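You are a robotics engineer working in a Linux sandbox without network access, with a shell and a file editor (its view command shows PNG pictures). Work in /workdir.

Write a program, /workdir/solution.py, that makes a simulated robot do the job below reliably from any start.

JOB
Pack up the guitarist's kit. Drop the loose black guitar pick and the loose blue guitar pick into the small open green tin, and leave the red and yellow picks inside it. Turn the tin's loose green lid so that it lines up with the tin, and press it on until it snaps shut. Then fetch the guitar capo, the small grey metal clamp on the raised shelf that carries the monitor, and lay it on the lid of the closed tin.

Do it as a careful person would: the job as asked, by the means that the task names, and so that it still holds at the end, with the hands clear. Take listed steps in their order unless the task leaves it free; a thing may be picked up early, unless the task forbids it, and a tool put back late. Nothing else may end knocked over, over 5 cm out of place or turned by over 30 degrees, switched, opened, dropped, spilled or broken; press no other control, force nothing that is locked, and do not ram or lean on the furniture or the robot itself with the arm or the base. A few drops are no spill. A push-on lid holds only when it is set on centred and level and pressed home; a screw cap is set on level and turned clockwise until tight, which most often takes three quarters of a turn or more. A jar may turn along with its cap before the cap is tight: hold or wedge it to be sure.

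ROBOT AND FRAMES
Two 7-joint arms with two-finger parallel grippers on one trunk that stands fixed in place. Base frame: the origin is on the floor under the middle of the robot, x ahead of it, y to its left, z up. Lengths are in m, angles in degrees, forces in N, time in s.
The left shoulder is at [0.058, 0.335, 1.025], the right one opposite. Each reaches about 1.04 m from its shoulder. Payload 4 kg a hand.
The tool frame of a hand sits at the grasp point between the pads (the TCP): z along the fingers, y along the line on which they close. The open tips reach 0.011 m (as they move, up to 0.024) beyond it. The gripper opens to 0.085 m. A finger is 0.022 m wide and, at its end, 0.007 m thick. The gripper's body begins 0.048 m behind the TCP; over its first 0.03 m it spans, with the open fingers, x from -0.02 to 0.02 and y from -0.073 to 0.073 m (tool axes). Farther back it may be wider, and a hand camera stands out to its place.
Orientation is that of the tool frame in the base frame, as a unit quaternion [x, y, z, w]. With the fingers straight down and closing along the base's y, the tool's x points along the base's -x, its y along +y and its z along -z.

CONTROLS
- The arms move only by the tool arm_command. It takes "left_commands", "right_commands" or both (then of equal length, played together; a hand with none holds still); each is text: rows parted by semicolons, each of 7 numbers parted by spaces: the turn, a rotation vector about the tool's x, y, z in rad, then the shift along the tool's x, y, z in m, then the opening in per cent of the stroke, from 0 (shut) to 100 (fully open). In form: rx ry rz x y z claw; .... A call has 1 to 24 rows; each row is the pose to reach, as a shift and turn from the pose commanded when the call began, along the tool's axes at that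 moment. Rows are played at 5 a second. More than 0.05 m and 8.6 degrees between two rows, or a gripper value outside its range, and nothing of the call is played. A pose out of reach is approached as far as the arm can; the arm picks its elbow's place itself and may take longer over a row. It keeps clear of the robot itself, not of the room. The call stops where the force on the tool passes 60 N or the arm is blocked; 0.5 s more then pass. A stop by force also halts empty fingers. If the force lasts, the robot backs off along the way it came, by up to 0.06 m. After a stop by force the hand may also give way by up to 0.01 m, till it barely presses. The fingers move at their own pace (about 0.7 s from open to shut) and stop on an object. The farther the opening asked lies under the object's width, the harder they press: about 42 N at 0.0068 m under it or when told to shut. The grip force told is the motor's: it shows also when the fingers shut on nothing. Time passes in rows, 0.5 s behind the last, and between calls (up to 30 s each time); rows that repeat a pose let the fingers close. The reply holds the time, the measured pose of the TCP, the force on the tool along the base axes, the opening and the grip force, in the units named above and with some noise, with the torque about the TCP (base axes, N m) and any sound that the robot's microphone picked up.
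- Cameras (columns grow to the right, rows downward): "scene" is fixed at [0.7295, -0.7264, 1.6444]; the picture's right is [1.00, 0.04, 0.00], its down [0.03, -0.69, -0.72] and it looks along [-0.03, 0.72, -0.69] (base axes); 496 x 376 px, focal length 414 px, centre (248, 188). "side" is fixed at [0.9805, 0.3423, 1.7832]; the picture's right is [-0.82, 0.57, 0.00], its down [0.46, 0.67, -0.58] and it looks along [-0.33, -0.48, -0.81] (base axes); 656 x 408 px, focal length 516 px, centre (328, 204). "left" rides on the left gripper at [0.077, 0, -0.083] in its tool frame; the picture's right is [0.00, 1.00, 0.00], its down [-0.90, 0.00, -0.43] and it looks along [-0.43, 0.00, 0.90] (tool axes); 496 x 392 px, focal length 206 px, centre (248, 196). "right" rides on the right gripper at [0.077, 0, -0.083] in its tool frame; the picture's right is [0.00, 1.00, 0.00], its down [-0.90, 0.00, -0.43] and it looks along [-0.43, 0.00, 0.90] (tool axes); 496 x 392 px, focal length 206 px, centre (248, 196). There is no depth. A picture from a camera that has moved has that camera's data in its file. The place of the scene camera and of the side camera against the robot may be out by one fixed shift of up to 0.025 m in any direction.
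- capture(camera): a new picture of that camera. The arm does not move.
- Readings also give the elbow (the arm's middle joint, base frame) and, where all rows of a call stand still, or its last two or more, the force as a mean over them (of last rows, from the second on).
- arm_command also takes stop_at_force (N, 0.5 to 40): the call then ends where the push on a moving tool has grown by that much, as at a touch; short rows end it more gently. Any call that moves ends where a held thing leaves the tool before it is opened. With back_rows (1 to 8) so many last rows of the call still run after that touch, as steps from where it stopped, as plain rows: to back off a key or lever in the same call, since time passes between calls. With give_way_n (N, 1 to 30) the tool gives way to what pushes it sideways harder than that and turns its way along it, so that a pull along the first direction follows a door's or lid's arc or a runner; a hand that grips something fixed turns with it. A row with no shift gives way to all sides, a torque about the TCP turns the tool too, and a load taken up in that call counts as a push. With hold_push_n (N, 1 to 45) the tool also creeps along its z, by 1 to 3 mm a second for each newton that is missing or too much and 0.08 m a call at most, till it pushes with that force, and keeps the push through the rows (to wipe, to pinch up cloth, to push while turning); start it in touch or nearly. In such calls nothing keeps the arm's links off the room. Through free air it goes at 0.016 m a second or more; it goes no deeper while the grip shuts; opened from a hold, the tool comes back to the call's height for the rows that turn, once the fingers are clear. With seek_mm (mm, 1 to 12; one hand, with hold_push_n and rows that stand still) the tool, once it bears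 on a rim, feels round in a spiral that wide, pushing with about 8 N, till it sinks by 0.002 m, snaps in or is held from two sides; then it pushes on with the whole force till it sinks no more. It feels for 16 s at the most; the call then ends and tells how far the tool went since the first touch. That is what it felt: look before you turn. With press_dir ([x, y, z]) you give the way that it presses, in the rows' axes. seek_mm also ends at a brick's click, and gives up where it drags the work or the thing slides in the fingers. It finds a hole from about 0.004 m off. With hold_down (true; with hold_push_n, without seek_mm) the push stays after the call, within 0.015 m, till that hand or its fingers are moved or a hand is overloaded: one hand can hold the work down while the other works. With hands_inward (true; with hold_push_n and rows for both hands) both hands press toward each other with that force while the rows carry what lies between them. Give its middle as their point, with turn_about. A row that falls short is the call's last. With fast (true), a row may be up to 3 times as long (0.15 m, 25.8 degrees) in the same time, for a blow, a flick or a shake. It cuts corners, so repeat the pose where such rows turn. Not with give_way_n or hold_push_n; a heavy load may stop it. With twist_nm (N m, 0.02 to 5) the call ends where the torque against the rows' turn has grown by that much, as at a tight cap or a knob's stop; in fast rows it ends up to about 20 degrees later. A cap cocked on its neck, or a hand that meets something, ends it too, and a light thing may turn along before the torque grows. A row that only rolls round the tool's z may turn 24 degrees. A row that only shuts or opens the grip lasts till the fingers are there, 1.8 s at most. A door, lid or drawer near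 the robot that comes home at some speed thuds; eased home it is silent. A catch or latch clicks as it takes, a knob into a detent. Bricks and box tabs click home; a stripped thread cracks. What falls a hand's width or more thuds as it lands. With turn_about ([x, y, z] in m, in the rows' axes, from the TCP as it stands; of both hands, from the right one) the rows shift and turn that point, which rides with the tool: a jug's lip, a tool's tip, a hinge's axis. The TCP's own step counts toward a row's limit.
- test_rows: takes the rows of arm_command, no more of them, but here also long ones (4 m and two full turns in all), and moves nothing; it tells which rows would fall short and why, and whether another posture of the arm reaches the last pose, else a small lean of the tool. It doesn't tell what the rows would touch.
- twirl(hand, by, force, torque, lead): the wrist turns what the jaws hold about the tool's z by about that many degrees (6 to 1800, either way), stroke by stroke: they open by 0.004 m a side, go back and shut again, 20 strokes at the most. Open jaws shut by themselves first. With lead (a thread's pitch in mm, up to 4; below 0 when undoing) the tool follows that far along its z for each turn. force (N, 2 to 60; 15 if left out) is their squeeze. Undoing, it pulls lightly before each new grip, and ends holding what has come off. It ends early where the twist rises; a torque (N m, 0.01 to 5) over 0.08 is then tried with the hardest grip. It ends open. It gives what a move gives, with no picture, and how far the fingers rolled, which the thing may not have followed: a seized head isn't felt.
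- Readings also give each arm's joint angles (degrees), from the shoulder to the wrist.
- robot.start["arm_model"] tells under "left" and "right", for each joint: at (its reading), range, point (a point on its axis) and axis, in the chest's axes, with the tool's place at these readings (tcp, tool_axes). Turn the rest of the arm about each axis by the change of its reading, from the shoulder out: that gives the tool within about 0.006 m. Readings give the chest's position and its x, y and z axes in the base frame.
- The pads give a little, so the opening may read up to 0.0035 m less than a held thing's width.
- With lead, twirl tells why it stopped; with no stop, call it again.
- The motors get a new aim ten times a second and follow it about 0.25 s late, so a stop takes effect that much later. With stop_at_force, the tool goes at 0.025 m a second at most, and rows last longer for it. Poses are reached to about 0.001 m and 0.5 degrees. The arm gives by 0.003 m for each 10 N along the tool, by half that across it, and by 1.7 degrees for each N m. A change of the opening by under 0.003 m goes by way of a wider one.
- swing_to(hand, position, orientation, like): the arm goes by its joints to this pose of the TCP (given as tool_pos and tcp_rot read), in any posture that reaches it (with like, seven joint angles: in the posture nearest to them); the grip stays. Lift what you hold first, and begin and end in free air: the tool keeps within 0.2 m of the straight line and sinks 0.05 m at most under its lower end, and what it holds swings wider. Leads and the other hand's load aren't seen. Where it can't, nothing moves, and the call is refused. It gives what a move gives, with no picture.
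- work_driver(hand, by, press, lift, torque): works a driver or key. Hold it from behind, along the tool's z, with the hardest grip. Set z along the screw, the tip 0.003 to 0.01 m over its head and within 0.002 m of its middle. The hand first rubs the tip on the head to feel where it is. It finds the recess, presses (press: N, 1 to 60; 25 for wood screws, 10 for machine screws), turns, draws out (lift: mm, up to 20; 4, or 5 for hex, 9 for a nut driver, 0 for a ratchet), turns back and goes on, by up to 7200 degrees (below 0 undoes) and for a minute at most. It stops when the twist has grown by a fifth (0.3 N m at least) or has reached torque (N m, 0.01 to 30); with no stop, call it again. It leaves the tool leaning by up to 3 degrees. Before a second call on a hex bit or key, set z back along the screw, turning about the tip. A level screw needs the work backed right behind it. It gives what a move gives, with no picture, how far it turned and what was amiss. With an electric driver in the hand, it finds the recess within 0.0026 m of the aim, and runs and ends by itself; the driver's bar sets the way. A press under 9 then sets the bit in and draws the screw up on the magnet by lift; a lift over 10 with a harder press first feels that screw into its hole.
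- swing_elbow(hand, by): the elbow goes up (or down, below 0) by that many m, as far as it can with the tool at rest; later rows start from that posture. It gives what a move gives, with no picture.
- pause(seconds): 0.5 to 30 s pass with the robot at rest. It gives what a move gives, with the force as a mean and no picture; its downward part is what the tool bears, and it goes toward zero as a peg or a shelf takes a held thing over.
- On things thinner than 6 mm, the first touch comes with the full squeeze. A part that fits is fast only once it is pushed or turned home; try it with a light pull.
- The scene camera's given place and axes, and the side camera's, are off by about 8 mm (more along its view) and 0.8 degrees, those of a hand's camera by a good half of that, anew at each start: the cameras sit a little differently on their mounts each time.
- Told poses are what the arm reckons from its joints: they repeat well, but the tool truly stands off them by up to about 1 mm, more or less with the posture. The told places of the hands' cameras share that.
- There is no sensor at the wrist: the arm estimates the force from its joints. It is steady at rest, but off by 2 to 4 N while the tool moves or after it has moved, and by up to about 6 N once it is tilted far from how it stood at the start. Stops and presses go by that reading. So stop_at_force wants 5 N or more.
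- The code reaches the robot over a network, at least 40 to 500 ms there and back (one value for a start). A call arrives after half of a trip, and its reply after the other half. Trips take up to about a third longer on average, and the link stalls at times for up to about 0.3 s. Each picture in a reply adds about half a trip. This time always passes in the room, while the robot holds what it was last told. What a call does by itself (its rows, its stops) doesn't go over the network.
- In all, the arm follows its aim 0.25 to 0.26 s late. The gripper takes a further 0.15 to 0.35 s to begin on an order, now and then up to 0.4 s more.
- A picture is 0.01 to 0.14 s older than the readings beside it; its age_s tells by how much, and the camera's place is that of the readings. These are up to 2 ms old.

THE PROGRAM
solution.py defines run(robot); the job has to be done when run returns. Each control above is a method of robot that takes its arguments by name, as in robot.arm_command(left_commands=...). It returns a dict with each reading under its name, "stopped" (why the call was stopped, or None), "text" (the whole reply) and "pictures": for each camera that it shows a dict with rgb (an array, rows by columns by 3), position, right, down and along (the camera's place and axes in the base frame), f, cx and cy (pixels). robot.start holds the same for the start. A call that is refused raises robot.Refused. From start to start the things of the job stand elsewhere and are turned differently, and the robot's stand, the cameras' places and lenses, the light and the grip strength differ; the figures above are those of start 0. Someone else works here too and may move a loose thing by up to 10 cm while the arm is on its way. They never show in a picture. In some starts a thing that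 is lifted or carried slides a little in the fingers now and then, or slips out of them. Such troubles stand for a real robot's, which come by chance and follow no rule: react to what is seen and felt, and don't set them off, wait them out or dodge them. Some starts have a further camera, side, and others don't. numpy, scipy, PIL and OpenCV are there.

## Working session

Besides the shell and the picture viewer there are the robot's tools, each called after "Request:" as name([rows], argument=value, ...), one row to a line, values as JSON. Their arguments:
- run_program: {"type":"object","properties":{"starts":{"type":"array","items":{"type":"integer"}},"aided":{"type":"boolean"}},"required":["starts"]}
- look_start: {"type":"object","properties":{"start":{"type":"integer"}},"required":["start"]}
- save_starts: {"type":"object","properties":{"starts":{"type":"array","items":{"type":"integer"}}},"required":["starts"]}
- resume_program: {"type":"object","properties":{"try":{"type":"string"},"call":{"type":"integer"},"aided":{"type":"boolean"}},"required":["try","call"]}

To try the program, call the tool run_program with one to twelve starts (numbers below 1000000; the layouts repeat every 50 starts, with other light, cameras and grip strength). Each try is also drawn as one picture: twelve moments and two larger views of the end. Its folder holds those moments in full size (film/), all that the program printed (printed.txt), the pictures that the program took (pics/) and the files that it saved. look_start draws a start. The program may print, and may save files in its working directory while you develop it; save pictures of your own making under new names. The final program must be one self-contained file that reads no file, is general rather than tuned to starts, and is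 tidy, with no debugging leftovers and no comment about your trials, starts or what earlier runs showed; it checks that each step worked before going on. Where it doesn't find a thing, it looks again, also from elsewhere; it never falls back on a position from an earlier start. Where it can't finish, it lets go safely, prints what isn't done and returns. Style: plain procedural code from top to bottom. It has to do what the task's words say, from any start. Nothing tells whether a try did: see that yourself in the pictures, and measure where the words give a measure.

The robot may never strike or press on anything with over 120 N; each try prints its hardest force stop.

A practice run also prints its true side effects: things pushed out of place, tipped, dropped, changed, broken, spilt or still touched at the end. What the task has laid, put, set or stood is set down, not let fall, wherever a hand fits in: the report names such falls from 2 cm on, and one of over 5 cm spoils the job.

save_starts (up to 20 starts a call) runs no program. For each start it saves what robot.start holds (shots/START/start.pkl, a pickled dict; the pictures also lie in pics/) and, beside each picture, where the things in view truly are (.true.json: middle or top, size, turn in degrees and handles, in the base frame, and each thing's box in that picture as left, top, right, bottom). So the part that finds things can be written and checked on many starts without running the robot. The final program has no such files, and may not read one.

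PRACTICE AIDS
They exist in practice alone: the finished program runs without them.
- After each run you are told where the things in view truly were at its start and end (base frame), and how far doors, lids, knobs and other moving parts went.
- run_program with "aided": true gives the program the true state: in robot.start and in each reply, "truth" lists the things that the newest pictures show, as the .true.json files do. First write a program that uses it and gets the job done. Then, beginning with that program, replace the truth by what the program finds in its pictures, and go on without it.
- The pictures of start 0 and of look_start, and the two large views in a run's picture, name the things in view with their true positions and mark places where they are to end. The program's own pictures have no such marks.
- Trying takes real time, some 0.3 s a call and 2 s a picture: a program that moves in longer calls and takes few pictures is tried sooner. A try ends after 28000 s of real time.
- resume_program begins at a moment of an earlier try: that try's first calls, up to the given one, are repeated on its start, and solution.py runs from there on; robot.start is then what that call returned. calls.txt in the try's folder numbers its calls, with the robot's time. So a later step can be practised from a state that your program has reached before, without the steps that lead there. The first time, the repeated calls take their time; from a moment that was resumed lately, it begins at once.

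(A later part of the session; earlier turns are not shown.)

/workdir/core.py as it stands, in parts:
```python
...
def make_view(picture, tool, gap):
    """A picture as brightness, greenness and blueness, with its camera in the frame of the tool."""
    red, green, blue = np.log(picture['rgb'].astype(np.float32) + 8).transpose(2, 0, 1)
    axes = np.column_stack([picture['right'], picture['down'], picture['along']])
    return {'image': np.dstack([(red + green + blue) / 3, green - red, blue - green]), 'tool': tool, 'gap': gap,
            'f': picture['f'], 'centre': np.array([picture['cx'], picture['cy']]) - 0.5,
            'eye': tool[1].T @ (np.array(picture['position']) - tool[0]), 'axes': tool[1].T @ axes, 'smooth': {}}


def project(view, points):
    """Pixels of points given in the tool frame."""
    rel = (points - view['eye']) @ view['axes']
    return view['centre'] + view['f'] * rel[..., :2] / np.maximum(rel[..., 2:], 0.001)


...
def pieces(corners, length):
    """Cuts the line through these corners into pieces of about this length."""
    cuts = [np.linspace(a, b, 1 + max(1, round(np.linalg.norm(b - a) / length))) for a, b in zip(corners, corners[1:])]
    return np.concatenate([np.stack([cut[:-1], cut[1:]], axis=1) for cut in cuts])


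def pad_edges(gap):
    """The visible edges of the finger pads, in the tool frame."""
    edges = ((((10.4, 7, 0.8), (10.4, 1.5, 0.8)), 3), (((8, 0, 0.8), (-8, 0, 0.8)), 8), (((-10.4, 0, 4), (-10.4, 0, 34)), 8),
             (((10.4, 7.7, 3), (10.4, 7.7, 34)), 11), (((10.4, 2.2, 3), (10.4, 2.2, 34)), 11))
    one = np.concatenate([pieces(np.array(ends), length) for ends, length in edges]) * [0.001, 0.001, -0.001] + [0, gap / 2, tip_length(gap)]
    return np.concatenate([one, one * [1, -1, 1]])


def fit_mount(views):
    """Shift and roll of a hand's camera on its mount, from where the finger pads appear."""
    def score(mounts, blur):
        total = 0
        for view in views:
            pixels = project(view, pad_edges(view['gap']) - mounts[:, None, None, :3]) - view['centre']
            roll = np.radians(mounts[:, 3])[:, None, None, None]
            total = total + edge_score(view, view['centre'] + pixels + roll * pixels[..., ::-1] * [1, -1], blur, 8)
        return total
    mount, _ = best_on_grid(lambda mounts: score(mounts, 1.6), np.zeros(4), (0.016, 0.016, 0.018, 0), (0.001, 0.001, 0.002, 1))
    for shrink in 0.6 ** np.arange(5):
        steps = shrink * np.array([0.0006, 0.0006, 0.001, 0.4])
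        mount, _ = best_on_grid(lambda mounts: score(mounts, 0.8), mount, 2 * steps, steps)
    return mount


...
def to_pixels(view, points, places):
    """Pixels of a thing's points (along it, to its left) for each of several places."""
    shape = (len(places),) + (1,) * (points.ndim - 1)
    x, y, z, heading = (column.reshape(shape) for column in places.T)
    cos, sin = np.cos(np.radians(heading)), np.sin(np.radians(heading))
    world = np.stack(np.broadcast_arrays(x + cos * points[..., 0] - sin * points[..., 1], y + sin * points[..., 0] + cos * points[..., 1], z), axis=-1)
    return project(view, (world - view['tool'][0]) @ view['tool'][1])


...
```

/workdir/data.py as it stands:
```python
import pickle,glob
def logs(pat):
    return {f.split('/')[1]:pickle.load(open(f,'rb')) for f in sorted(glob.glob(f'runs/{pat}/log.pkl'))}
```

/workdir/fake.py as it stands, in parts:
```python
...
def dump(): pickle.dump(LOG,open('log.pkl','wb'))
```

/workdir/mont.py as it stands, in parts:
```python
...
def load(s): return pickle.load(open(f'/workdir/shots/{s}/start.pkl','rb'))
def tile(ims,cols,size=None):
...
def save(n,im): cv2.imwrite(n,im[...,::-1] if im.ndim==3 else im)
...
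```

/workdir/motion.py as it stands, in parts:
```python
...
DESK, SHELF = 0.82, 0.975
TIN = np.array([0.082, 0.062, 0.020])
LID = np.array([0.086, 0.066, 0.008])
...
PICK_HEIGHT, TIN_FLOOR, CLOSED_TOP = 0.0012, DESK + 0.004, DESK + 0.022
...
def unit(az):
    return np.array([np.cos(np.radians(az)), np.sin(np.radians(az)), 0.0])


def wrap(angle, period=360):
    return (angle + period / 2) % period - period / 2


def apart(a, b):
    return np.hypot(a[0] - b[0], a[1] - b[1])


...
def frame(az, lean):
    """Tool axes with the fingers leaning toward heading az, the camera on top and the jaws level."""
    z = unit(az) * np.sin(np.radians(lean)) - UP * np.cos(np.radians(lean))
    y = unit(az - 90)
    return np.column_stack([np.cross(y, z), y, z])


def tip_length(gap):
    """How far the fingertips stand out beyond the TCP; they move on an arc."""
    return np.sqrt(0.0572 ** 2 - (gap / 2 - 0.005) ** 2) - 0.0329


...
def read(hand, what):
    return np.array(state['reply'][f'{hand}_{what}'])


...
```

View /workdir/v/a.png

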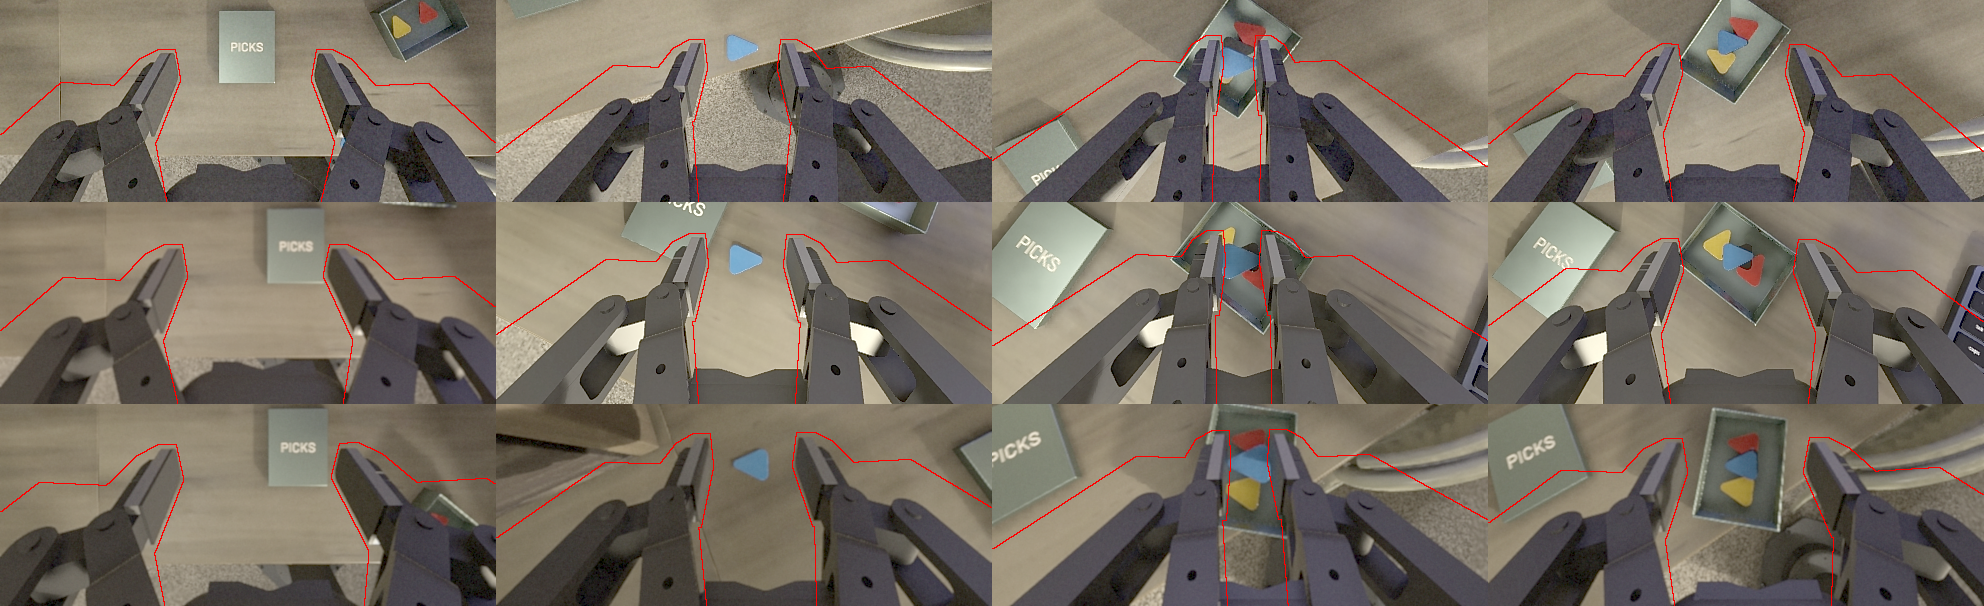

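View /workdir/v/b.png

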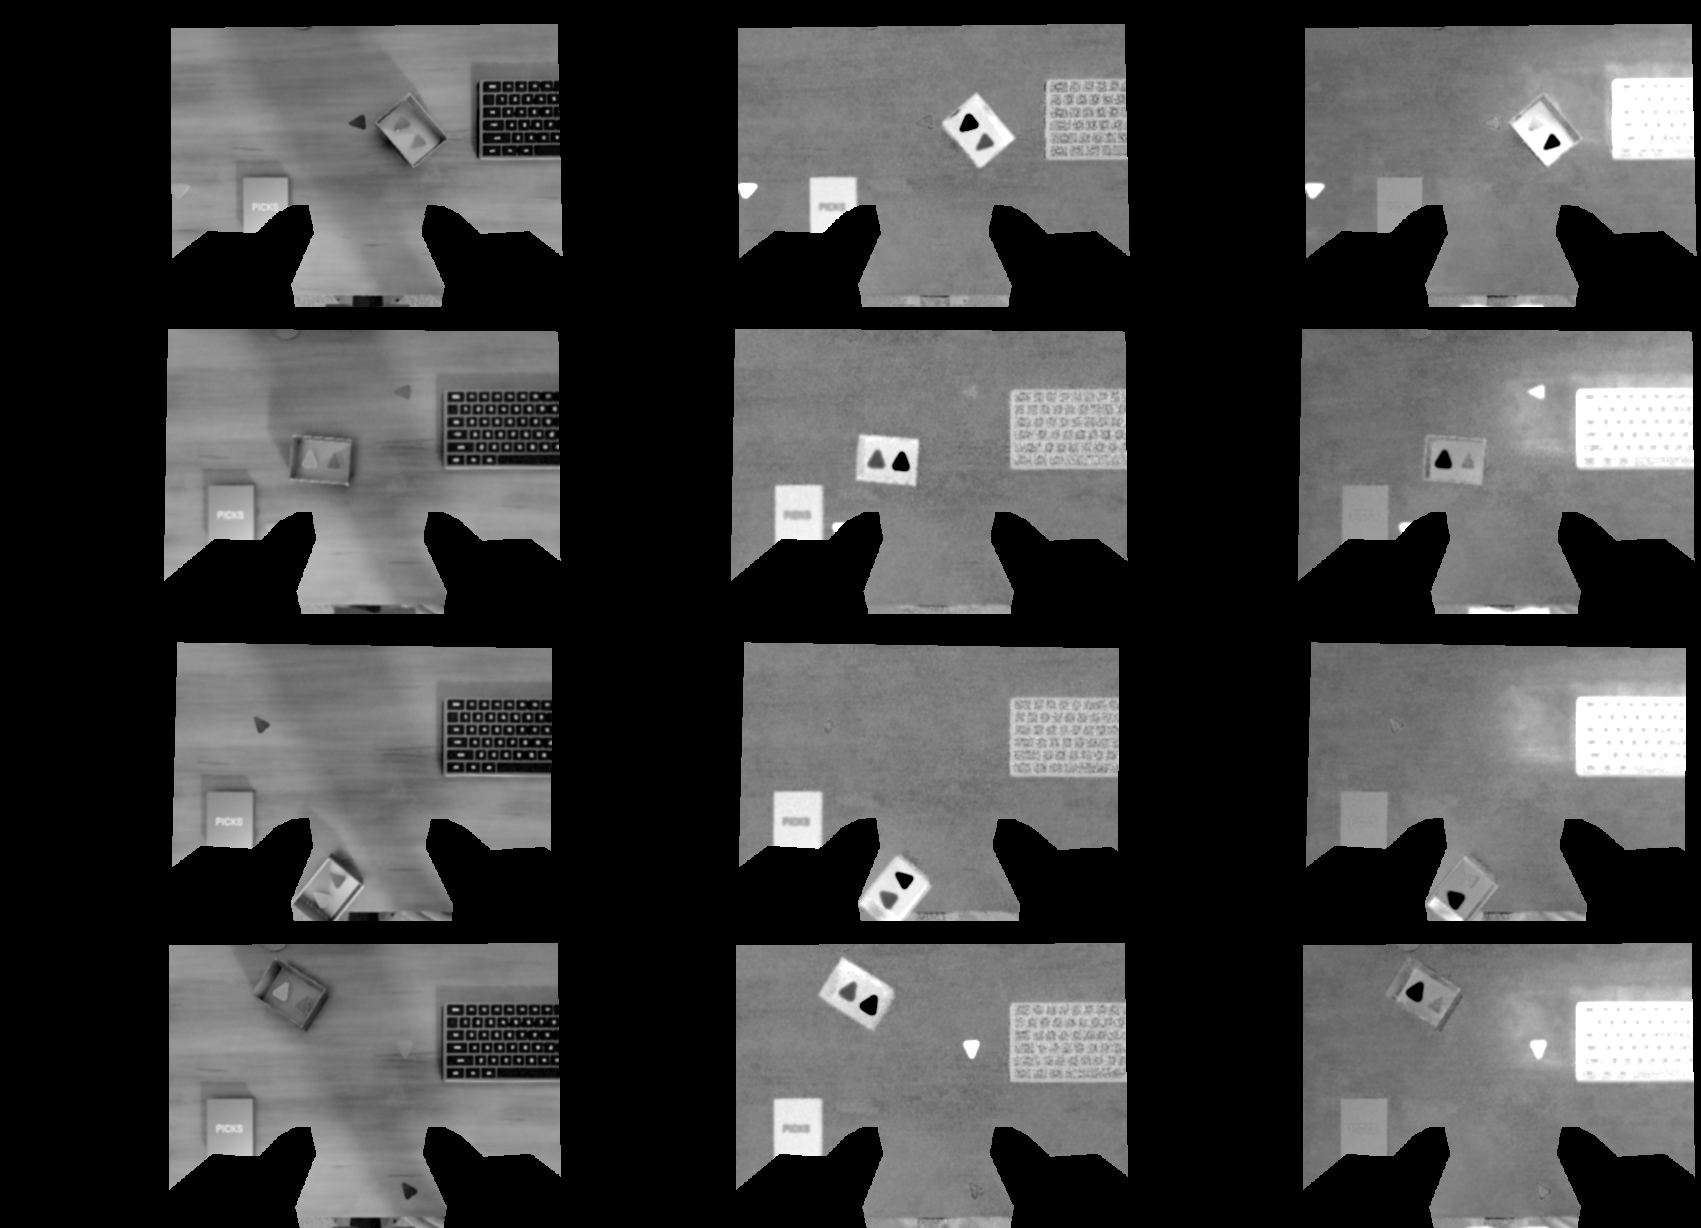

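```bash
cd /workdir; cat > seeing.py <<'E'

# ---------------------------------------------------------------- pictures

def make_view(picture, tool, gap):
    """A picture as brightness, greenness and blueness, with its camera in the frame of the tool."""
    red, green, blue = np.log(picture['rgb'].astype(np.float32) + 8).transpose(2, 0, 1)
    axes = np.column_stack([picture['right'], picture['down'], picture['along']])
    return {'image': np.dstack([(red + green + blue) / 3, green - red, blue - green]), 'hidden': 0, 'smooth': {},
            'f': picture['f'], 'centre': np.array([picture['cx'], picture['cy']]) - 0.5, 'tool': tool, 'gap': gap,
            'eye': tool[1].T @ (np.array(picture['position']) - tool[0]), 'axes': tool[1].T @ axes}


def project(view, points):
    """Pixels of points given in the tool frame."""
    rel = (points - view['eye']) @ view['axes']
    return view['centre'] + view['f'] * rel[..., :2] / np.maximum(rel[..., 2:], 0.001)


def to_pixels(view, points, places):
    """Pixels of a thing's points (along it, to its left) for each of several places."""
    x, y, z, heading = (column.reshape(-1, *[1] * (points.ndim - 1)) for column in np.transpose(places))
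    cos, sin = np.cos(np.radians(heading)), np.sin(np.radians(heading))
    along, left = points[..., 0], points[..., 1]
    world = np.stack(np.broadcast_arrays(x + cos * along - sin * left, y + sin * along + cos * left, z), axis=-1)
    return project(view, (world - view['tool'][0]) @ view['tool'][1])


def sample(view, pixels, blur):
    """The smoothed picture at these pixels; NaN where it shows nothing."""
    if blur not in view['smooth']:
        view['smooth'][blur] = cv2.GaussianBlur(view['image'], (0, 0), blur) + view['hidden']
    flat = np.clip(pixels, -9, 9999).reshape(len(pixels), -1, 2).astype(np.float32)
    values = cv2.remap(view['smooth'][blur], flat, None, cv2.INTER_LINEAR, borderValue=(np.nan,) * 3)
    return values.reshape(*pixels.shape[:-1], 3)


def hide(view, pixels):
    """Leaves the area spanned by these pixels out of a view."""
    hull = cv2.convexHull(np.round(pixels).astype(np.int32).reshape(-1, 2))
    covered = cv2.dilate(cv2.fillConvexPoly(np.zeros(view['image'].shape[:2], np.uint8), hull, 1), np.ones((5, 5)))
    view.update(hidden=view['hidden'] + np.where(covered, np.nan, 0).astype(np.float32)[..., None], smooth={})


def hide_gripper(view):
    tip, half = tip_length(view['gap']), view['gap'] / 2
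    pad = [(x, half + out, tip - back) for x in (-0.011, 0.011) for out, back in ((0, 0), (0.008, 0), (0.015, 0.009), (0, 0.038), (0.02, 0.038))]
    links = [(x, y, z) for x in (-0.014, 0.02) for y, z in ((half + 0.002, tip - 0.036), (half + 0.031, tip - 0.038), (0.074, -0.07), (0.005, -0.09))]
    body = [(x, y, z) for x, z in ((0.02, -0.055), (0.04, -0.08)) for y in (0, 0.04)]
    for part in (pad, links, body):
        for side in (-1, 1):
            hide(view, project(view, np.array(part) * [1, side, 1]))


def pieces(corners, length):
    """Cuts the line through these corners into pieces of about this length."""
    cuts = [np.linspace(a, b, 1 + max(1, round(np.linalg.norm(b - a) / length))) for a, b in zip(corners, corners[1:])]
    return np.concatenate([np.stack([cut[:-1], cut[1:]], axis=1) for cut in cuts])


def edge_steps(view, ends, blur):
    """Colour on the left minus colour on the right of line pieces, given by their ends in pixels."""
    along = ends[..., 1:, :] - ends[..., :1, :]
    left = along[..., ::-1] * [1, -1] / (np.linalg.norm(along, axis=-1, keepdims=True) + 1e-9) * max(1, blur)
    line = ends[..., :1, :] + along * np.linspace(0.1, 0.9, 5)[:, None]
    return (sample(view, line + left, blur) - sample(view, line - left, blur)).mean(axis=-2)


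def any_contrast(steps):
    return np.linalg.norm(steps * [10, 20, 10], axis=-1)


def green_contrast(steps):
    return np.maximum(steps[..., 1], 0) * 30


def edge_score(strengths):
    return np.nan_to_num(np.log1p(strengths ** 2), nan=0.7).mean(axis=-1)


def best_fit(score, middle, spans, steps):
    """The numbers that score best: a grid on the blurred picture, then ever finer ones on the sharp picture."""
    steps = np.array(steps, float)
    counts = np.round(np.array(spans) / steps)
    for blur in (1.6, 0.8, 0.8, 0.8, 0.8, 0.8):
        lines = [mid + step * np.arange(-count, count + 1) for mid, step, count in zip(middle, steps, counts)]
        grid = np.stack(np.meshgrid(*lines), axis=-1).reshape(-1, len(lines))
        scores = np.concatenate([score(grid[first:first + 2000], blur) for first in range(0, len(grid), 2000)])
        middle, steps, counts = grid[scores.argmax()], steps * 0.5, np.minimum(counts, 2)
    return middle


def pad_edges(gap):
    """The visible edges of the finger pads, in the tool frame."""
    edges = (((10.4, 7, 0.8), (10.4, 1.5, 0.8), 3), ((8, 0, 0.8), (-8, 0, 0.8), 8), ((-10.4, 0, 4), (-10.4, 0, 34), 8),
             ((10.4, 7.7, 3), (10.4, 7.7, 34), 11), ((10.4, 2.2, 3), (10.4, 2.2, 34), 11))
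    millimetres = np.concatenate([pieces(np.array([a, b]), length) for a, b, length in edges])
    one = millimetres * [0.001, 0.001, -0.001] + [0, gap / 2, tip_length(gap)]
    return np.concatenate([one, one * [1, -1, 1]])


def fit_mount(views):
    """Shift and roll of a hand's camera on its mount, from where the finger pads appear."""
    def score(mounts, blur):
        total = 0
        for view in views:
            pixels = project(view, pad_edges(view['gap']) - mounts[:, None, None, :3]) - view['centre']
            pixels += np.radians(mounts[:, 3, None, None, None]) * pixels[..., ::-1] * [1, -1]
            total += edge_score(np.linalg.norm(8 * edge_steps(view, view['centre'] + pixels, blur), axis=-1))
        return total
    rough = best_fit(score, np.zeros(4), (0.016, 0.016, 0.018, 0), (0.0012, 0.0012, 0.002, 1))
    return best_fit(score, rough, (0.002, 0.002, 0.003, 1.6), (0.001, 0.001, 0.0015, 0.8))


def apply_mount(view, mount):
    view['eye'] = view['eye'] + mount[:3]
    view['axes'] = view['axes'] @ Rotation.from_rotvec([0, 0, np.radians(mount[3])]).as_matrix()
    hide_gripper(view)
    return view


# ---------------------------------------------------------------- finding things

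def rectangle(size):
    return pieces(np.array([(1, 1), (-1, 1), (-1, -1), (1, -1), (1, 1)]) * size[:2] / 2, 0.008)


def pick_outline():
    arcs = (((0.0096, 0), 0.0031, (-66, 0, 66)), ((-0.0088, 0.0072), 0.0039, (66, 123, 180)), ((-0.0088, -0.0072), 0.0039, (180, 237, 294)))
    corners = [middle + 1.06 * radius * unit(angle)[:2] for middle, radius, angles in arcs for angle in angles]
    return pieces(np.array(corners + corners[:1]), 0.006)


def silhouette(view, outline, height, places):
    """An upright thing's outline in pixels: its top edge, or its foot where a wall shows."""
    top, foot = to_pixels(view, outline, places), to_pixels(view, outline, places - np.array([0, 0, height, 0]))
    along, down = top[..., 1, :] - top[..., 0, :], foot[..., 0, :] - top[..., 0, :]
    return np.where((along[..., 0] * down[..., 1] > along[..., 1] * down[..., 0])[..., None, None], foot, top)


def fit_outline(view, outline, height, contrast, guess, spans, steps):
    """The place near the guess where the outline lies best on edges, and the colour steps along it."""
    def steps_at(places, blur):
        return edge_steps(view, silhouette(view, outline, height, places), blur)
    place = best_fit(lambda places, blur: edge_score(contrast(steps_at(places, blur))), guess, spans, steps)
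    return place, steps_at(place[None], 1.6)[0]


def from_above(view, z, area):
    """The view on a level plane: grid points (x, y) over the area and their colours."""
    points = np.stack(np.meshgrid(np.arange(*area[0], CELL), np.arange(*area[1], CELL), indexing='ij'), axis=-1)
    return points, sample(view, to_pixels(view, points, [[0, 0, z, 0]])[0], 0.8)


def blurred(values, reach):
    """Local mean of a map over what is known of it."""
    known = cv2.GaussianBlur(np.isfinite(values).astype(np.float32), (0, 0), reach / CELL)
    return cv2.GaussianBlur(np.nan_to_num(values).astype(np.float32), (0, 0), reach / CELL) / np.maximum(known, 0.2)


def peaks(points, strength, least, spacing, count):
    """The points of a map's highest local maxima."""
    strength = np.nan_to_num(strength).astype(np.float32)
    top = (strength >= cv2.dilate(strength, np.ones((round(2 * spacing / CELL) + 1,) * 2))) & (strength > least)
    return points[top][np.argsort(-strength[top])[:count]]
E
cat > ev.py <<'E'
from data import *; from mont import *
import time,os
np.set_printoptions(precision=2,suppress=True,linewidth=200)
def truths(e):
    out={}
    for t in e['truth']:
        c=t['centre']
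        if t['name']=='pick tin': out['tin']=np.array([c[0],c[1],0.84,t['yaw']+90.])
        if t['name']=='tin lid': out['lid']=np.array([c[0],c[1],t['foot_top_z'][1],t['yaw']+90.]); out['lidtilt']=t['tilt']
        if t['name']=='guitar pick': out.setdefault('picks',[]).append(np.array([c[0],c[1],t['foot_top_z'][1],t['yaw']-90.]))
        if t['name']=='guitar capo': out['capo']=np.array([c[0],c[1],c[2],t['yaw']])
    return out
def overlay(v,rgb,outline,place,half=70,zoom=4,color=(255,0,0),im=None,c=None):
    px=to_pixels(v,outline,place[None])[0]
    if c is None: c=px.mean(axis=(0,1))
    if im is None:
        M=np.array([[zoom,0,zoom*(half-c[0])],[0,zoom,zoom*(half-c[1])]],np.float32)
        im=cv2.warpAffine(gam(rgb,0.6),M,(int(2*half*zoom),int(2*half*zoom)),flags=cv2.INTER_CUBIC)
    for a in px:
        p=(a-c+half)*zoom*16
        m=p.mean(0); d=(p[1]-p[0])*0.25
        cv2.line(im,tuple((m-d).astype(int).tolist()),tuple((m+d).astype(int).tolist()),color,1,cv2.LINE_AA,4)
    return im,c
def mounts(L):
    C=pickle.load(open('mounts.pkl','rb')) if os.path.exists('mounts.pkl') else {}
    for k,l in L.items():
        for hand in('left','right'):
            if (k,hand) in C: continue
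            es=[e for e in l if e['hand']==hand and e['tag'] in('survey','pick hover black','pick hover blue','lid hover','tin centred','capo laid','shelf','far','mid','hover')]
            if es: C[k,hand]=fit_mount([make_view(e['pic'],e['pose'],e['gap']) for e in es][:6])
    pickle.dump(C,open('mounts.pkl','wb')); return C
def cview(e,b): return apply_mount(make_view(e['pic'],e['pose'],e['gap']),b)
def rect(v,img,place,half,res):
    a=np.arange(-half[0],half[0],res)+res/2; b=np.arange(-half[1],half[1],res)+res/2
    P=np.stack(np.meshgrid(-a,-b,indexing='ij'),-1)
    px=to_pixels(v,P,place[None])[0].astype(np.float32)
    return cv2.remap(img,px,None,cv2.INTER_CUBIC)
E
rm mounts.pkl
cat > t6.py <<'E'
exec(open('motion.py').read()); CELL=0.0015; exec(open('seeing.py').read()); exec(open('ev.py').read())
L={**logs('016*'),**logs('013*')}; t=time.time(); C=mounts(L); print(time.time()-t)
R={}
for k,l in L.items():
    for e in l:
        T=truths(e); Y=e['pose'][1][:,1]; A=np.cross([0,0,1],Y)
        for tag,n in (('tin centred','tin'),('tin ahead','tin'),('tin hover','tin'),('lid hover','lid'),('lid over tin','lid'),('closed','lid'),('tin ahead','lid')):
            if e['tag']!=tag: continue
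            v=cview(e,C[k,e['hand']]); t=T[n]; size=TIN if n=='tin' else LID
            if tag=='tin ahead' and n=='tin': hide(v,to_pixels(v,rectangle(LID),T['lid'][None]))
            f,st=fit_outline(v,rectangle(size),size[2],green_contrast,t+[0.002,-0.002,0,2],(0.006,0.006,0.004*(n=='lid'),6),(0.002,0.002,0.002,2))
            d=(f-t)[:3]*1000; vis=np.isfinite(st[:,1])
            R.setdefault((tag,n),[]).append([d@A,d@Y,d[2],f[3]-t[3],vis.mean(),(st[vis,1]>0.05).mean(),np.nanmedian(st[:,1])])
for t,r in R.items():
    print('  ',t,np.mean(r,0),np.std(r,0))
    if t[0] in('tin centred','lid over tin','tin ahead'): print(np.array(r)[:8])
E
python3 t6.py
```

```text
21.423372268676758
   ('tin hover', 'tin') [ 0.53 -0.43  0.   -0.26  0.5   0.97  0.12] [0.59 0.64 0.   0.84 0.05 0.04 0.01]
   ('tin centred', 'tin') [-0.02 -0.    0.   -0.59  1.    0.97  0.1 ] [0.54 0.8  0.   0.4  0.   0.03 0.01]
[[ 0.09  0.48  0.    0.38  1.    0.97  0.12]
 [ 1.   -0.36  0.   -0.81  1.    0.89  0.11]
 [ 0.32  1.48  0.   -0.38  1.    1.    0.11]
 [-0.57 -0.11  0.   -0.88  1.    0.97  0.09]
 [-0.53 -1.47  0.   -0.69  1.    1.    0.09]
 [ 0.47  0.13  0.   -0.56  1.    1.    0.1 ]
 [-0.52 -0.55  0.   -0.94  1.    0.97  0.12]
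 [-0.39  0.37  0.   -0.81  1.    0.97  0.1 ]]
   ('lid hover', 'lid') [ 0.65 -0.03  1.31 -0.17  1.    1.    0.11] [0.35 0.3  0.56 0.18 0.   0.   0.01]
   ('tin ahead', 'tin') [ 0.02  0.02  0.   -0.31  0.7   0.97  0.12] [1.77 0.7  0.   0.36 0.04 0.04 0.01]
[[-5.46 -0.02  0.   -0.19  0.67  0.96  0.14]
 [ 1.78 -0.17  0.   -0.88  0.72  0.96  0.11]
 [ 0.7   1.57  0.    0.25  0.72  1.    0.12]
 [ 0.07  0.59  0.   -0.56  0.72  1.    0.12]
 [ 0.97 -0.93  0.   -0.81  0.72  1.    0.11]
 [ 0.99 -0.43  0.   -0.31  0.72  0.96  0.13]
 [-0.18 -0.69  0.   -0.56  0.67  1.    0.12]
 [ 0.49  0.79  0.   -0.38  0.72  0.88  0.12]]
   ('tin ahead', 'lid') [-0.15  0.12 -0.8  -0.14  0.73  0.8   0.1 ] [0.79 0.57 0.82 0.4  0.02 0.05 0.01]
[[ 0.76  0.07 -0.13  0.19  0.76  0.83  0.1 ]
 [ 0.67 -0.62 -0.38 -0.19  0.71  0.78  0.11]
 [ 0.91  1.11 -1.62  0.25  0.71  0.78  0.1 ]
 [ 0.18  1.22 -0.81 -0.75  0.74  0.71  0.09]
 [-1.07 -0.64 -0.5  -0.56  0.74  0.75  0.09]
 [-0.54 -0.02 -1.75 -0.06  0.74  0.86  0.11]
 [ 0.03 -0.4   0.87  0.12  0.74  0.82  0.12]
 [-1.19  0.23 -1.31 -0.62  0.74  0.79  0.1 ]]
   ('lid over tin', 'lid') [ 0.07  0.17 -0.39 -0.11  0.72  1.    0.11] [0.59 0.64 0.63 0.36 0.03 0.   0.01]
[[ 0.86  0.72  0.06  0.12  0.79  1.    0.12]
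 [-0.45 -0.34 -0.5  -0.19  0.68  1.    0.12]
 [ 0.67  1.95 -0.75  0.06  0.71  1.    0.11]
 [ 0.24  0.2  -0.5  -0.5   0.74  1.    0.1 ]
 [ 0.02  0.06  0.44 -0.31  0.71  1.    0.1 ]
 [ 0.5   0.19 -1.19  0.31  0.71  1.    0.11]
 [ 0.37 -0.39  0.44  0.06  0.74  1.    0.12]
 [-0.7   0.31 -1.19 -0.25  0.74  1.    0.11]]
   ('closed', 'lid') [ 0.35  0.05  0.71 -0.06  1.    1.    0.11] [0.82 0.49 2.03 0.42 0.   0.   0.01]
```

```bash
cd /workdir; cat > t7.py <<'E'
exec(open('motion.py').read()); CELL=0.0015; exec(open('seeing.py').read()); exec(open('ev.py').read())
L={**logs('016*'),**logs('013*')}; C=mounts(L)
AREA=((0.49,0.93),(-0.35,0.55))
PO=pick_outline()
def pick_cands(v,z):
    pts,col=from_above(v,z,AREA)
    inner=blurred(col,0.003); outer=blurred(col,0.011)
    st=any_contrast(inner-outer)+0*col[...,0]
    out=[]
    for p in peaks(pts,st,1.0,0.012,40):
        f,steps=fit_outline(v,PO,PICK_HEIGHT,any_contrast,[*p,z,0],(0.004,0.004,0,180),(0.002,0.002,1,12))
        if np.isnan(steps).mean()>0.15: continue
        m=np.nanmedian(steps,0); w=np.array([10,20,10]); u=m*w/np.linalg.norm(m*w)
        along=(steps*w)@u
        ins=sample(v,to_pixels(v,PO.reshape(-1,2)[None]*np.array([0.2,0.45,0.7])[:,None,None]+[-0.001,0],f[None])[0],0.8).reshape(-1,3)
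        ring=sample(v,to_pixels(v,PO.reshape(-1,2)[None]*np.array([1.5,1.7])[:,None,None],f[None])[0],0.8).reshape(-1,3)
        d=np.nanmedian(ins,0)-np.nanmedian(ring,0)
        rough=np.nanpercentile(any_contrast(ins-np.nanmedian(ins,0)),80)
        out.append((f,dict(q=np.nanpercentile(along,15),med=np.nanmedian(along),d=d,rough=rough,ins=np.nanmedian(ins,0),ring=np.nanmedian(ring,0),rr=np.nanmedian(any_contrast(ring-np.nanmedian(ring,0))))))
    return out
rows=[];t0=time.time();n=0
for k,l in L.items():
    for i,e in enumerate(l):
        if e['tag'] not in('survey','pick hover black','pick hover blue'): continue
        v=cview(e,C[k,e['hand']]); T=truths(e); n+=1
        cs=pick_cands(v,DESK+PICK_HEIGHT)
        hit=set()
        for f,c in cs:
            j=int(np.argmin([apart(f,p) for p in T['picks']])); p=T['picks'][j]
            kind='loose' if apart(f,p)<0.006 and p[2]<0.823 else 'intin' if apart(f,T['tin'])<0.045 else 'false'
            if kind=='loose': hit.add(j)
            rows.append((kind,k,i,f,c,wrap(f[3]-p[3]),apart(f,p)))
        for j,p in enumerate(T['picks']):
            if p[2]<0.823 and j not in hit and np.isfinite(sample(v,to_pixels(v,PO*1.3,p[None]),0.8)).all(): print('MISSED',k,i,p)
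print((time.time()-t0)/n)
pickle.dump(rows,open('rows.pkl','wb'))
def show(r): c=r[4]; print(r[0],r[1][4:],r[2],r[3][:2],'q %.2f med %.2f rough %.2f rr %.2f'%(c['q'],c['med'],c['rough'],c['rr']),c['d'],'in',c['ins'][1:],'yaw %.0f d %.1f'%(r[5],r[6]*1000))
lo=[r for r in rows if r[0]=='loose']; print(len(lo),'bad yaw',sum(abs(r[5])>15 for r in lo))
for r in sorted(lo,key=lambda r:r[4]['q'])[:14]: show(r)
for r in [r for r in lo if abs(r[5])>15][:8]: show(r)
for r in sorted([r for r in rows if r[0]=='false'],key=lambda r:-r[4]['q'])[:16]: show(r)
E
python3 t7.py 2>&1 | grep -v Warn
```

```text
MISSED 016_start53 4 [   0.75    0.02    0.82 -264.  ]
MISSED 016_start57 3 [   0.76    0.05    0.82 -151.  ]
MISSED 016_start57 4 [   0.76    0.05    0.82 -151.  ]
MISSED 016_start61 4 [ 0.81 -0.05  0.82 89.  ]
MISSED 016_start71 4 [   0.81   -0.04    0.82 -236.  ]
MISSED 016_start77 4 [   0.81   -0.06    0.82 -152.  ]
MISSED 016_start82 3 [   0.79    0.03    0.82 -254.  ]
MISSED 016_start86 1 [   0.62    0.15    0.82 -214.  ]
MISSED 016_start86 4 [   0.62    0.15    0.82 -214.  ]
MISSED 013_start13 2 [   0.73   -0.13    0.82 -216.  ]
MISSED 013_start13 4 [   0.73   -0.13    0.82 -216.  ]
MISSED 013_start2 5 [ 0.54 -0.06  0.82 31.  ]
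MISSED 013_start2 6 [ 0.54 -0.06  0.82 31.  ]
0.41043313447531166
62 bad yaw 2
loose start0 0 [0.65 0.04] q 1.55 med 1.69 rough 0.52 rr 0.65 [-0.15  0.06  0.29] in [-0.07  0.26] yaw 0 d 2.7
loose start2 1 [ 0.53 -0.06] q 1.71 med 4.61 rough 1.78 rr 0.37 [-0.97 -0.03  0.05] in [-0.18 -0.2 ] yaw 114 d 4.3
loose start71 2 [ 0.81 -0.04] q 2.46 med 2.89 rough 0.89 rr 0.87 [-0.3   0.05  0.41] in [-0.09  0.26] yaw -0 d 1.5
loose start61 2 [ 0.81 -0.05] q 2.48 med 3.09 rough 0.57 rr 1.02 [-0.34  0.05  0.43] in [-0.13  0.25] yaw 1 d 0.4
loose start77 2 [ 0.81 -0.06] q 2.88 med 3.32 rough 0.71 rr 0.93 [-0.34  0.05  0.42] in [-0.1   0.23] yaw 0 d 2.1
loose start66 3 [0.77 0.16] q 3.00 med 3.53 rough 0.71 rr 0.57 [-0.46  0.04  0.43] in [-0.1   0.17] yaw 0 d 0.6
loose start0 1 [0.65 0.04] q 3.06 med 3.29 rough 1.14 rr 0.78 [-0.57  0.01  0.06] in [-0.14 -0.2 ] yaw 0 d 1.5
loose start53 3 [0.76 0.01] q 3.17 med 3.50 rough 1.28 rr 0.82 [-0.38  0.04  0.35] in [-0.14  0.21] yaw 0 d 5.7
loose start0 3 [0.65 0.04] q 3.52 med 3.95 rough 1.57 rr 1.08 [-0.74  0.    0.07] in [-0.15 -0.2 ] yaw 1 d 1.0
loose start0 4 [0.65 0.04] q 3.52 med 4.11 rough 1.63 rr 0.95 [-0.77  0.    0.06] in [-0.14 -0.22] yaw 1 d 0.5
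loose start0 2 [0.65 0.04] q 3.55 med 4.08 rough 1.41 rr 1.09 [-0.67  0.01  0.03] in [-0.13 -0.23] yaw -0 d 0.2
loose start66 2 [0.78 0.16] q 3.73 med 4.90 rough 1.13 rr 0.77 [-0.82  0.    0.04] in [-0.14 -0.27] yaw 0 d 1.6
loose start66 4 [0.78 0.16] q 4.10 med 4.78 rough 1.02 rr 0.76 [-0.79  0.02  0.07] in [-0.12 -0.22] yaw 1 d 0.9
loose start2 4 [ 0.54 -0.06] q 4.12 med 4.91 rough 1.25 rr 0.60 [-0.77  0.    0.09] in [-0.14 -0.19] yaw 1 d 1.7
loose start53 2 [0.65 0.28] q 5.02 med 6.84 rough 0.66 rr 0.68 [0.18 0.72 0.63] in [0.53 0.31] yaw -123 d 3.3
loose start2 1 [ 0.53 -0.06] q 1.71 med 4.61 rough 1.78 rr 0.37 [-0.97 -0.03  0.05] in [-0.18 -0.2 ] yaw 114 d 4.3
false start71 1 [ 0.72 -0.13] q 2.40 med 4.41 rough 8.42 rr 3.32 [-0.62  0.01  0.08] in [-0.06  0.23] yaw -58 d 130.1
false start2 2 [0.87 0.13] q 2.05 med 2.69 rough 2.21 rr 2.70 [-0.6   0.12  0.04] in [ 0.1  -0.26] yaw -173 d 68.6
false start66 2 [ 0.77 -0.13] q 1.95 med 4.36 rough 7.29 rr 3.99 [-0.13 -0.02 -0.12] in [-0.07  0.21] yaw 20 d 282.6
false start0 1 [ 0.71 -0.13] q 1.87 med 4.26 rough 8.57 rr 4.08 [-0.53  0.02  0.04] in [-0.03  0.22] yaw -125 d 179.7
false start13 2 [ 0.74 -0.13] q 1.82 med 4.38 rough 0.90 rr 0.88 [-0.7   0.01  0.12] in [-0.18 -0.07] yaw -117 d 7.1
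false start86 4 [0.62 0.15] q 1.72 med 4.69 rough 1.75 rr 0.59 [-0.97 -0.01  0.02] in [-0.2  -0.28] yaw -118 d 6.2
false start66 2 [0.49 0.06] q 1.68 med 4.05 rough 2.45 rr 5.34 [-0.87  0.21  0.33] in [0.12 0.13] yaw -36 d 31.5
false start2 3 [0.82 0.06] q 1.65 med 2.85 rough 4.33 rr 3.16 [-0.75  0.1  -0.13] in [ 0.13 -0.2 ] yaw -157 d 34.8
false start13 7 [ 0.86 -0.02] q 1.54 med 4.08 rough 3.88 rr 2.69 [-0.98  0.16 -0.05] in [ 0.09 -0.24] yaw -15 d 35.4
false start13 4 [ 0.74 -0.13] q 1.50 med 4.27 rough 1.42 rr 1.14 [-0.92 -0.    0.05] in [-0.12 -0.16] yaw -117 d 6.8
false start61 7 [0.74 0.02] q 1.35 med 2.73 rough 2.98 rr 4.82 [-0.81  0.12 -0.16] in [ 0.17 -0.29] yaw 90 d 41.1
false start71 7 [0.93 0.24] q 1.33 med 2.02 rough 2.64 rr 3.52 [-0.65 -0.04 -0.13] in [-0.17 -0.39] yaw -137 d 99.3
false start0 6 [0.51 0.13] q 1.30 med 3.77 rough 3.17 rr 2.10 [-1.26  0.23  0.17] in [ 0.15 -0.07] yaw -114 d 37.1
false start77 0 [0.49 0.02] q 1.29 med 1.85 rough 3.92 rr 1.89 [0.42 0.04 0.03] in [-0.09 -0.29] yaw 67 d 79.3
false start2 2 [ 0.77 -0.12] q 1.25 med 4.03 rough 8.50 rr 3.89 [-0.29  0.01  0.08] in [-0.04  0.39] yaw -29 d 68.5
false start13 0 [0.49 0.25] q 1.23 med 1.91 rough 1.20 rr 1.19 [0.34 0.01 0.03] in [-0.16 -0.28] yaw 60 d 388.2
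```

```bash
cd /workdir; python3 - <<'E'
s=open('t7.py').read()
s=s.replace("""        if np.isnan(steps).mean()>0.15: continue
""","""        if np.isnan(steps).mean()>0.3 or np.nanmedian(any_contrast(steps))<1: continue
        mid=f[:3]-0.0026*unit(f[3])
        fits=[fit_outline(v,PO,PICK_HEIGHT,any_contrast,[*(mid+0.0026*unit(f[3]+t)),f[3]+t],(0.002,0.002,0,8),(0.001,0.001,1,4)) for t in(0,120,-120)]
        f,steps=max(fits,key=lambda x:edge_score(any_contrast(edge_steps(v,silhouette(v,PO,PICK_HEIGHT,x[0][None]),0.8)))[0])
        if np.isnan(steps).mean()>0.15: continue
""").replace("(0.004,0.004,0,180)","(0.006,0.006,0,60)")
open('t7.py','w').write(s)
E
python3 t7.py 2>&1 | grep -v Warn
```

```text
0.7397471712781237
75 bad yaw 0
loose start0 0 [0.65 0.04] q 1.55 med 1.68 rough 0.52 rr 0.65 [-0.15  0.06  0.29] in [-0.07  0.26] yaw 0 d 2.7
loose start82 3 [0.79 0.02] q 2.18 med 2.45 rough 0.57 rr 0.57 [-0.12  0.07  0.38] in [-0.08  0.32] yaw 2 d 1.6
loose start71 2 [ 0.81 -0.04] q 2.48 med 2.89 rough 0.87 rr 0.90 [-0.31  0.05  0.41] in [-0.09  0.26] yaw 1 d 1.4
loose start61 2 [ 0.81 -0.05] q 2.49 med 3.09 rough 0.59 rr 1.02 [-0.34  0.05  0.43] in [-0.13  0.25] yaw 1 d 0.4
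loose start77 2 [ 0.81 -0.06] q 2.86 med 3.33 rough 0.72 rr 0.92 [-0.34  0.05  0.42] in [-0.1   0.23] yaw 0 d 2.1
loose start66 3 [0.77 0.16] q 3.00 med 3.53 rough 0.70 rr 0.57 [-0.46  0.04  0.43] in [-0.1   0.17] yaw 0 d 0.5
loose start0 1 [0.65 0.04] q 3.06 med 3.30 rough 1.13 rr 0.77 [-0.57  0.01  0.06] in [-0.14 -0.2 ] yaw 1 d 1.5
loose start57 3 [0.76 0.05] q 3.06 med 3.32 rough 1.21 rr 0.62 [-0.33  0.05  0.38] in [-0.06  0.27] yaw -1 d 1.5
loose start53 3 [0.76 0.01] q 3.17 med 3.49 rough 1.27 rr 0.82 [-0.38  0.04  0.35] in [-0.14  0.21] yaw 0 d 5.6
loose start13 4 [ 0.73 -0.13] q 3.25 med 4.85 rough 1.43 rr 0.78 [-0.87 -0.    0.05] in [-0.12 -0.16] yaw -2 d 1.1
loose start0 3 [0.65 0.04] q 3.53 med 3.95 rough 1.58 rr 1.09 [-0.74  0.    0.07] in [-0.15 -0.2 ] yaw 1 d 0.9
loose start0 2 [0.65 0.04] q 3.53 med 4.08 rough 1.40 rr 1.12 [-0.68  0.01  0.03] in [-0.12 -0.23] yaw 0 d 0.3
loose start0 4 [0.65 0.04] q 3.54 med 4.11 rough 1.61 rr 0.96 [-0.77  0.    0.06] in [-0.14 -0.22] yaw 2 d 0.5
loose start66 2 [0.78 0.16] q 3.71 med 4.91 rough 1.14 rr 0.77 [-0.82  0.    0.04] in [-0.14 -0.27] yaw 0 d 1.7
false start2 0 [ 0.48 -0.01] q 5.33 med 6.27 rough 1.60 rr 2.53 [-1.06  0.    0.16] in [-0.11 -0.11] yaw 69 d 72.5
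false start61 0 [ 0.48 -0.02] q 4.66 med 5.91 rough 1.89 rr 2.31 [-1.23 -0.02  0.12] in [-0.15 -0.15] yaw 172 d 202.6
false start0 2 [ 0.77 -0.13] q 2.55 med 4.09 rough 8.33 rr 4.38 [-0.23 -0.01 -0.17] in [-0.04  0.19] yaw -117 d 204.7
false start82 2 [ 0.71 -0.08] q 2.55 med 3.80 rough 6.66 rr 5.32 [-0.63  0.01  0.01] in [-0.09  0.1 ] yaw -37 d 132.6
false start71 1 [ 0.72 -0.13] q 2.44 med 4.43 rough 8.29 rr 3.34 [-0.61  0.01  0.08] in [-0.06  0.23] yaw -58 d 130.1
false start66 2 [0.48 0.04] q 2.29 med 5.01 rough 3.39 rr 4.59 [ 0.64 -0.01  0.02] in [-0.04 -0.15] yaw 63 d 44.5
false start77 2 [ 0.71 -0.13] q 2.22 med 4.92 rough 11.32 rr 5.35 [-0.61  0.02 -0.02] in [-0.08  0.09] yaw 86 d 121.9
false start0 2 [ 0.71 -0.13] q 2.16 med 3.74 rough 8.65 rr 4.62 [-0.38 -0.01 -0.05] in [-0.06  0.12] yaw 101 d 182.8
false start61 2 [ 0.77 -0.13] q 2.15 med 3.97 rough 7.91 rr 4.42 [-0.1  -0.02 -0.18] in [-0.09  0.14] yaw -16 d 91.5
false start57 2 [ 0.71 -0.08] q 2.09 med 4.94 rough 7.82 rr 4.86 [-0.75 -0.02  0.03] in [-0.07  0.12] yaw -95 d 125.3
false start57 2 [ 0.71 -0.08] q 2.07 med 4.96 rough 7.82 rr 4.86 [-0.76 -0.02  0.03] in [-0.07  0.12] yaw -95 d 125.3
false start71 2 [ 0.71 -0.13] q 1.96 med 4.52 rough 6.63 rr 4.56 [-0.38 -0.01 -0.07] in [-0.07  0.12] yaw -58 d 133.2
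false start77 4 [ 0.77 -0.29] q 1.94 med 3.09 rough 5.42 rr 2.88 [ 0.06 -0.02  0.  ] in [-0.08  0.11] yaw -20 d 238.7
false start77 4 [ 0.73 -0.29] q 1.83 med 3.57 rough 5.27 rr 2.84 [-0.01 -0.    0.01] in [-0.07  0.07] yaw -20 d 242.7
false start0 1 [ 0.71 -0.13] q 1.76 med 4.22 rough 8.62 rr 4.03 [-0.53  0.02  0.04] in [-0.03  0.22] yaw -125 d 179.6
false start71 2 [ 0.71 -0.13] q 1.76 med 4.46 rough 6.51 rr 4.86 [-0.4  -0.01 -0.07] in [-0.07  0.13] yaw -58 d 133.3
```

```bash
cd /workdir; cat > t1.py <<'E'
from data import *; from mont import *
L=logs('016*')
tags=['shelf','capo hover','capo held','capo over lid','capo laid']
ims=[gam([e for e in L[k] if e['tag']==t][-1]['pic']['rgb'],0.7)[:,50:446] for k in list(L)[2:6] for t in tags]
save('v/a.png',tile(ims,5))
E
python3 t1.py
```

```text
(no output)
```

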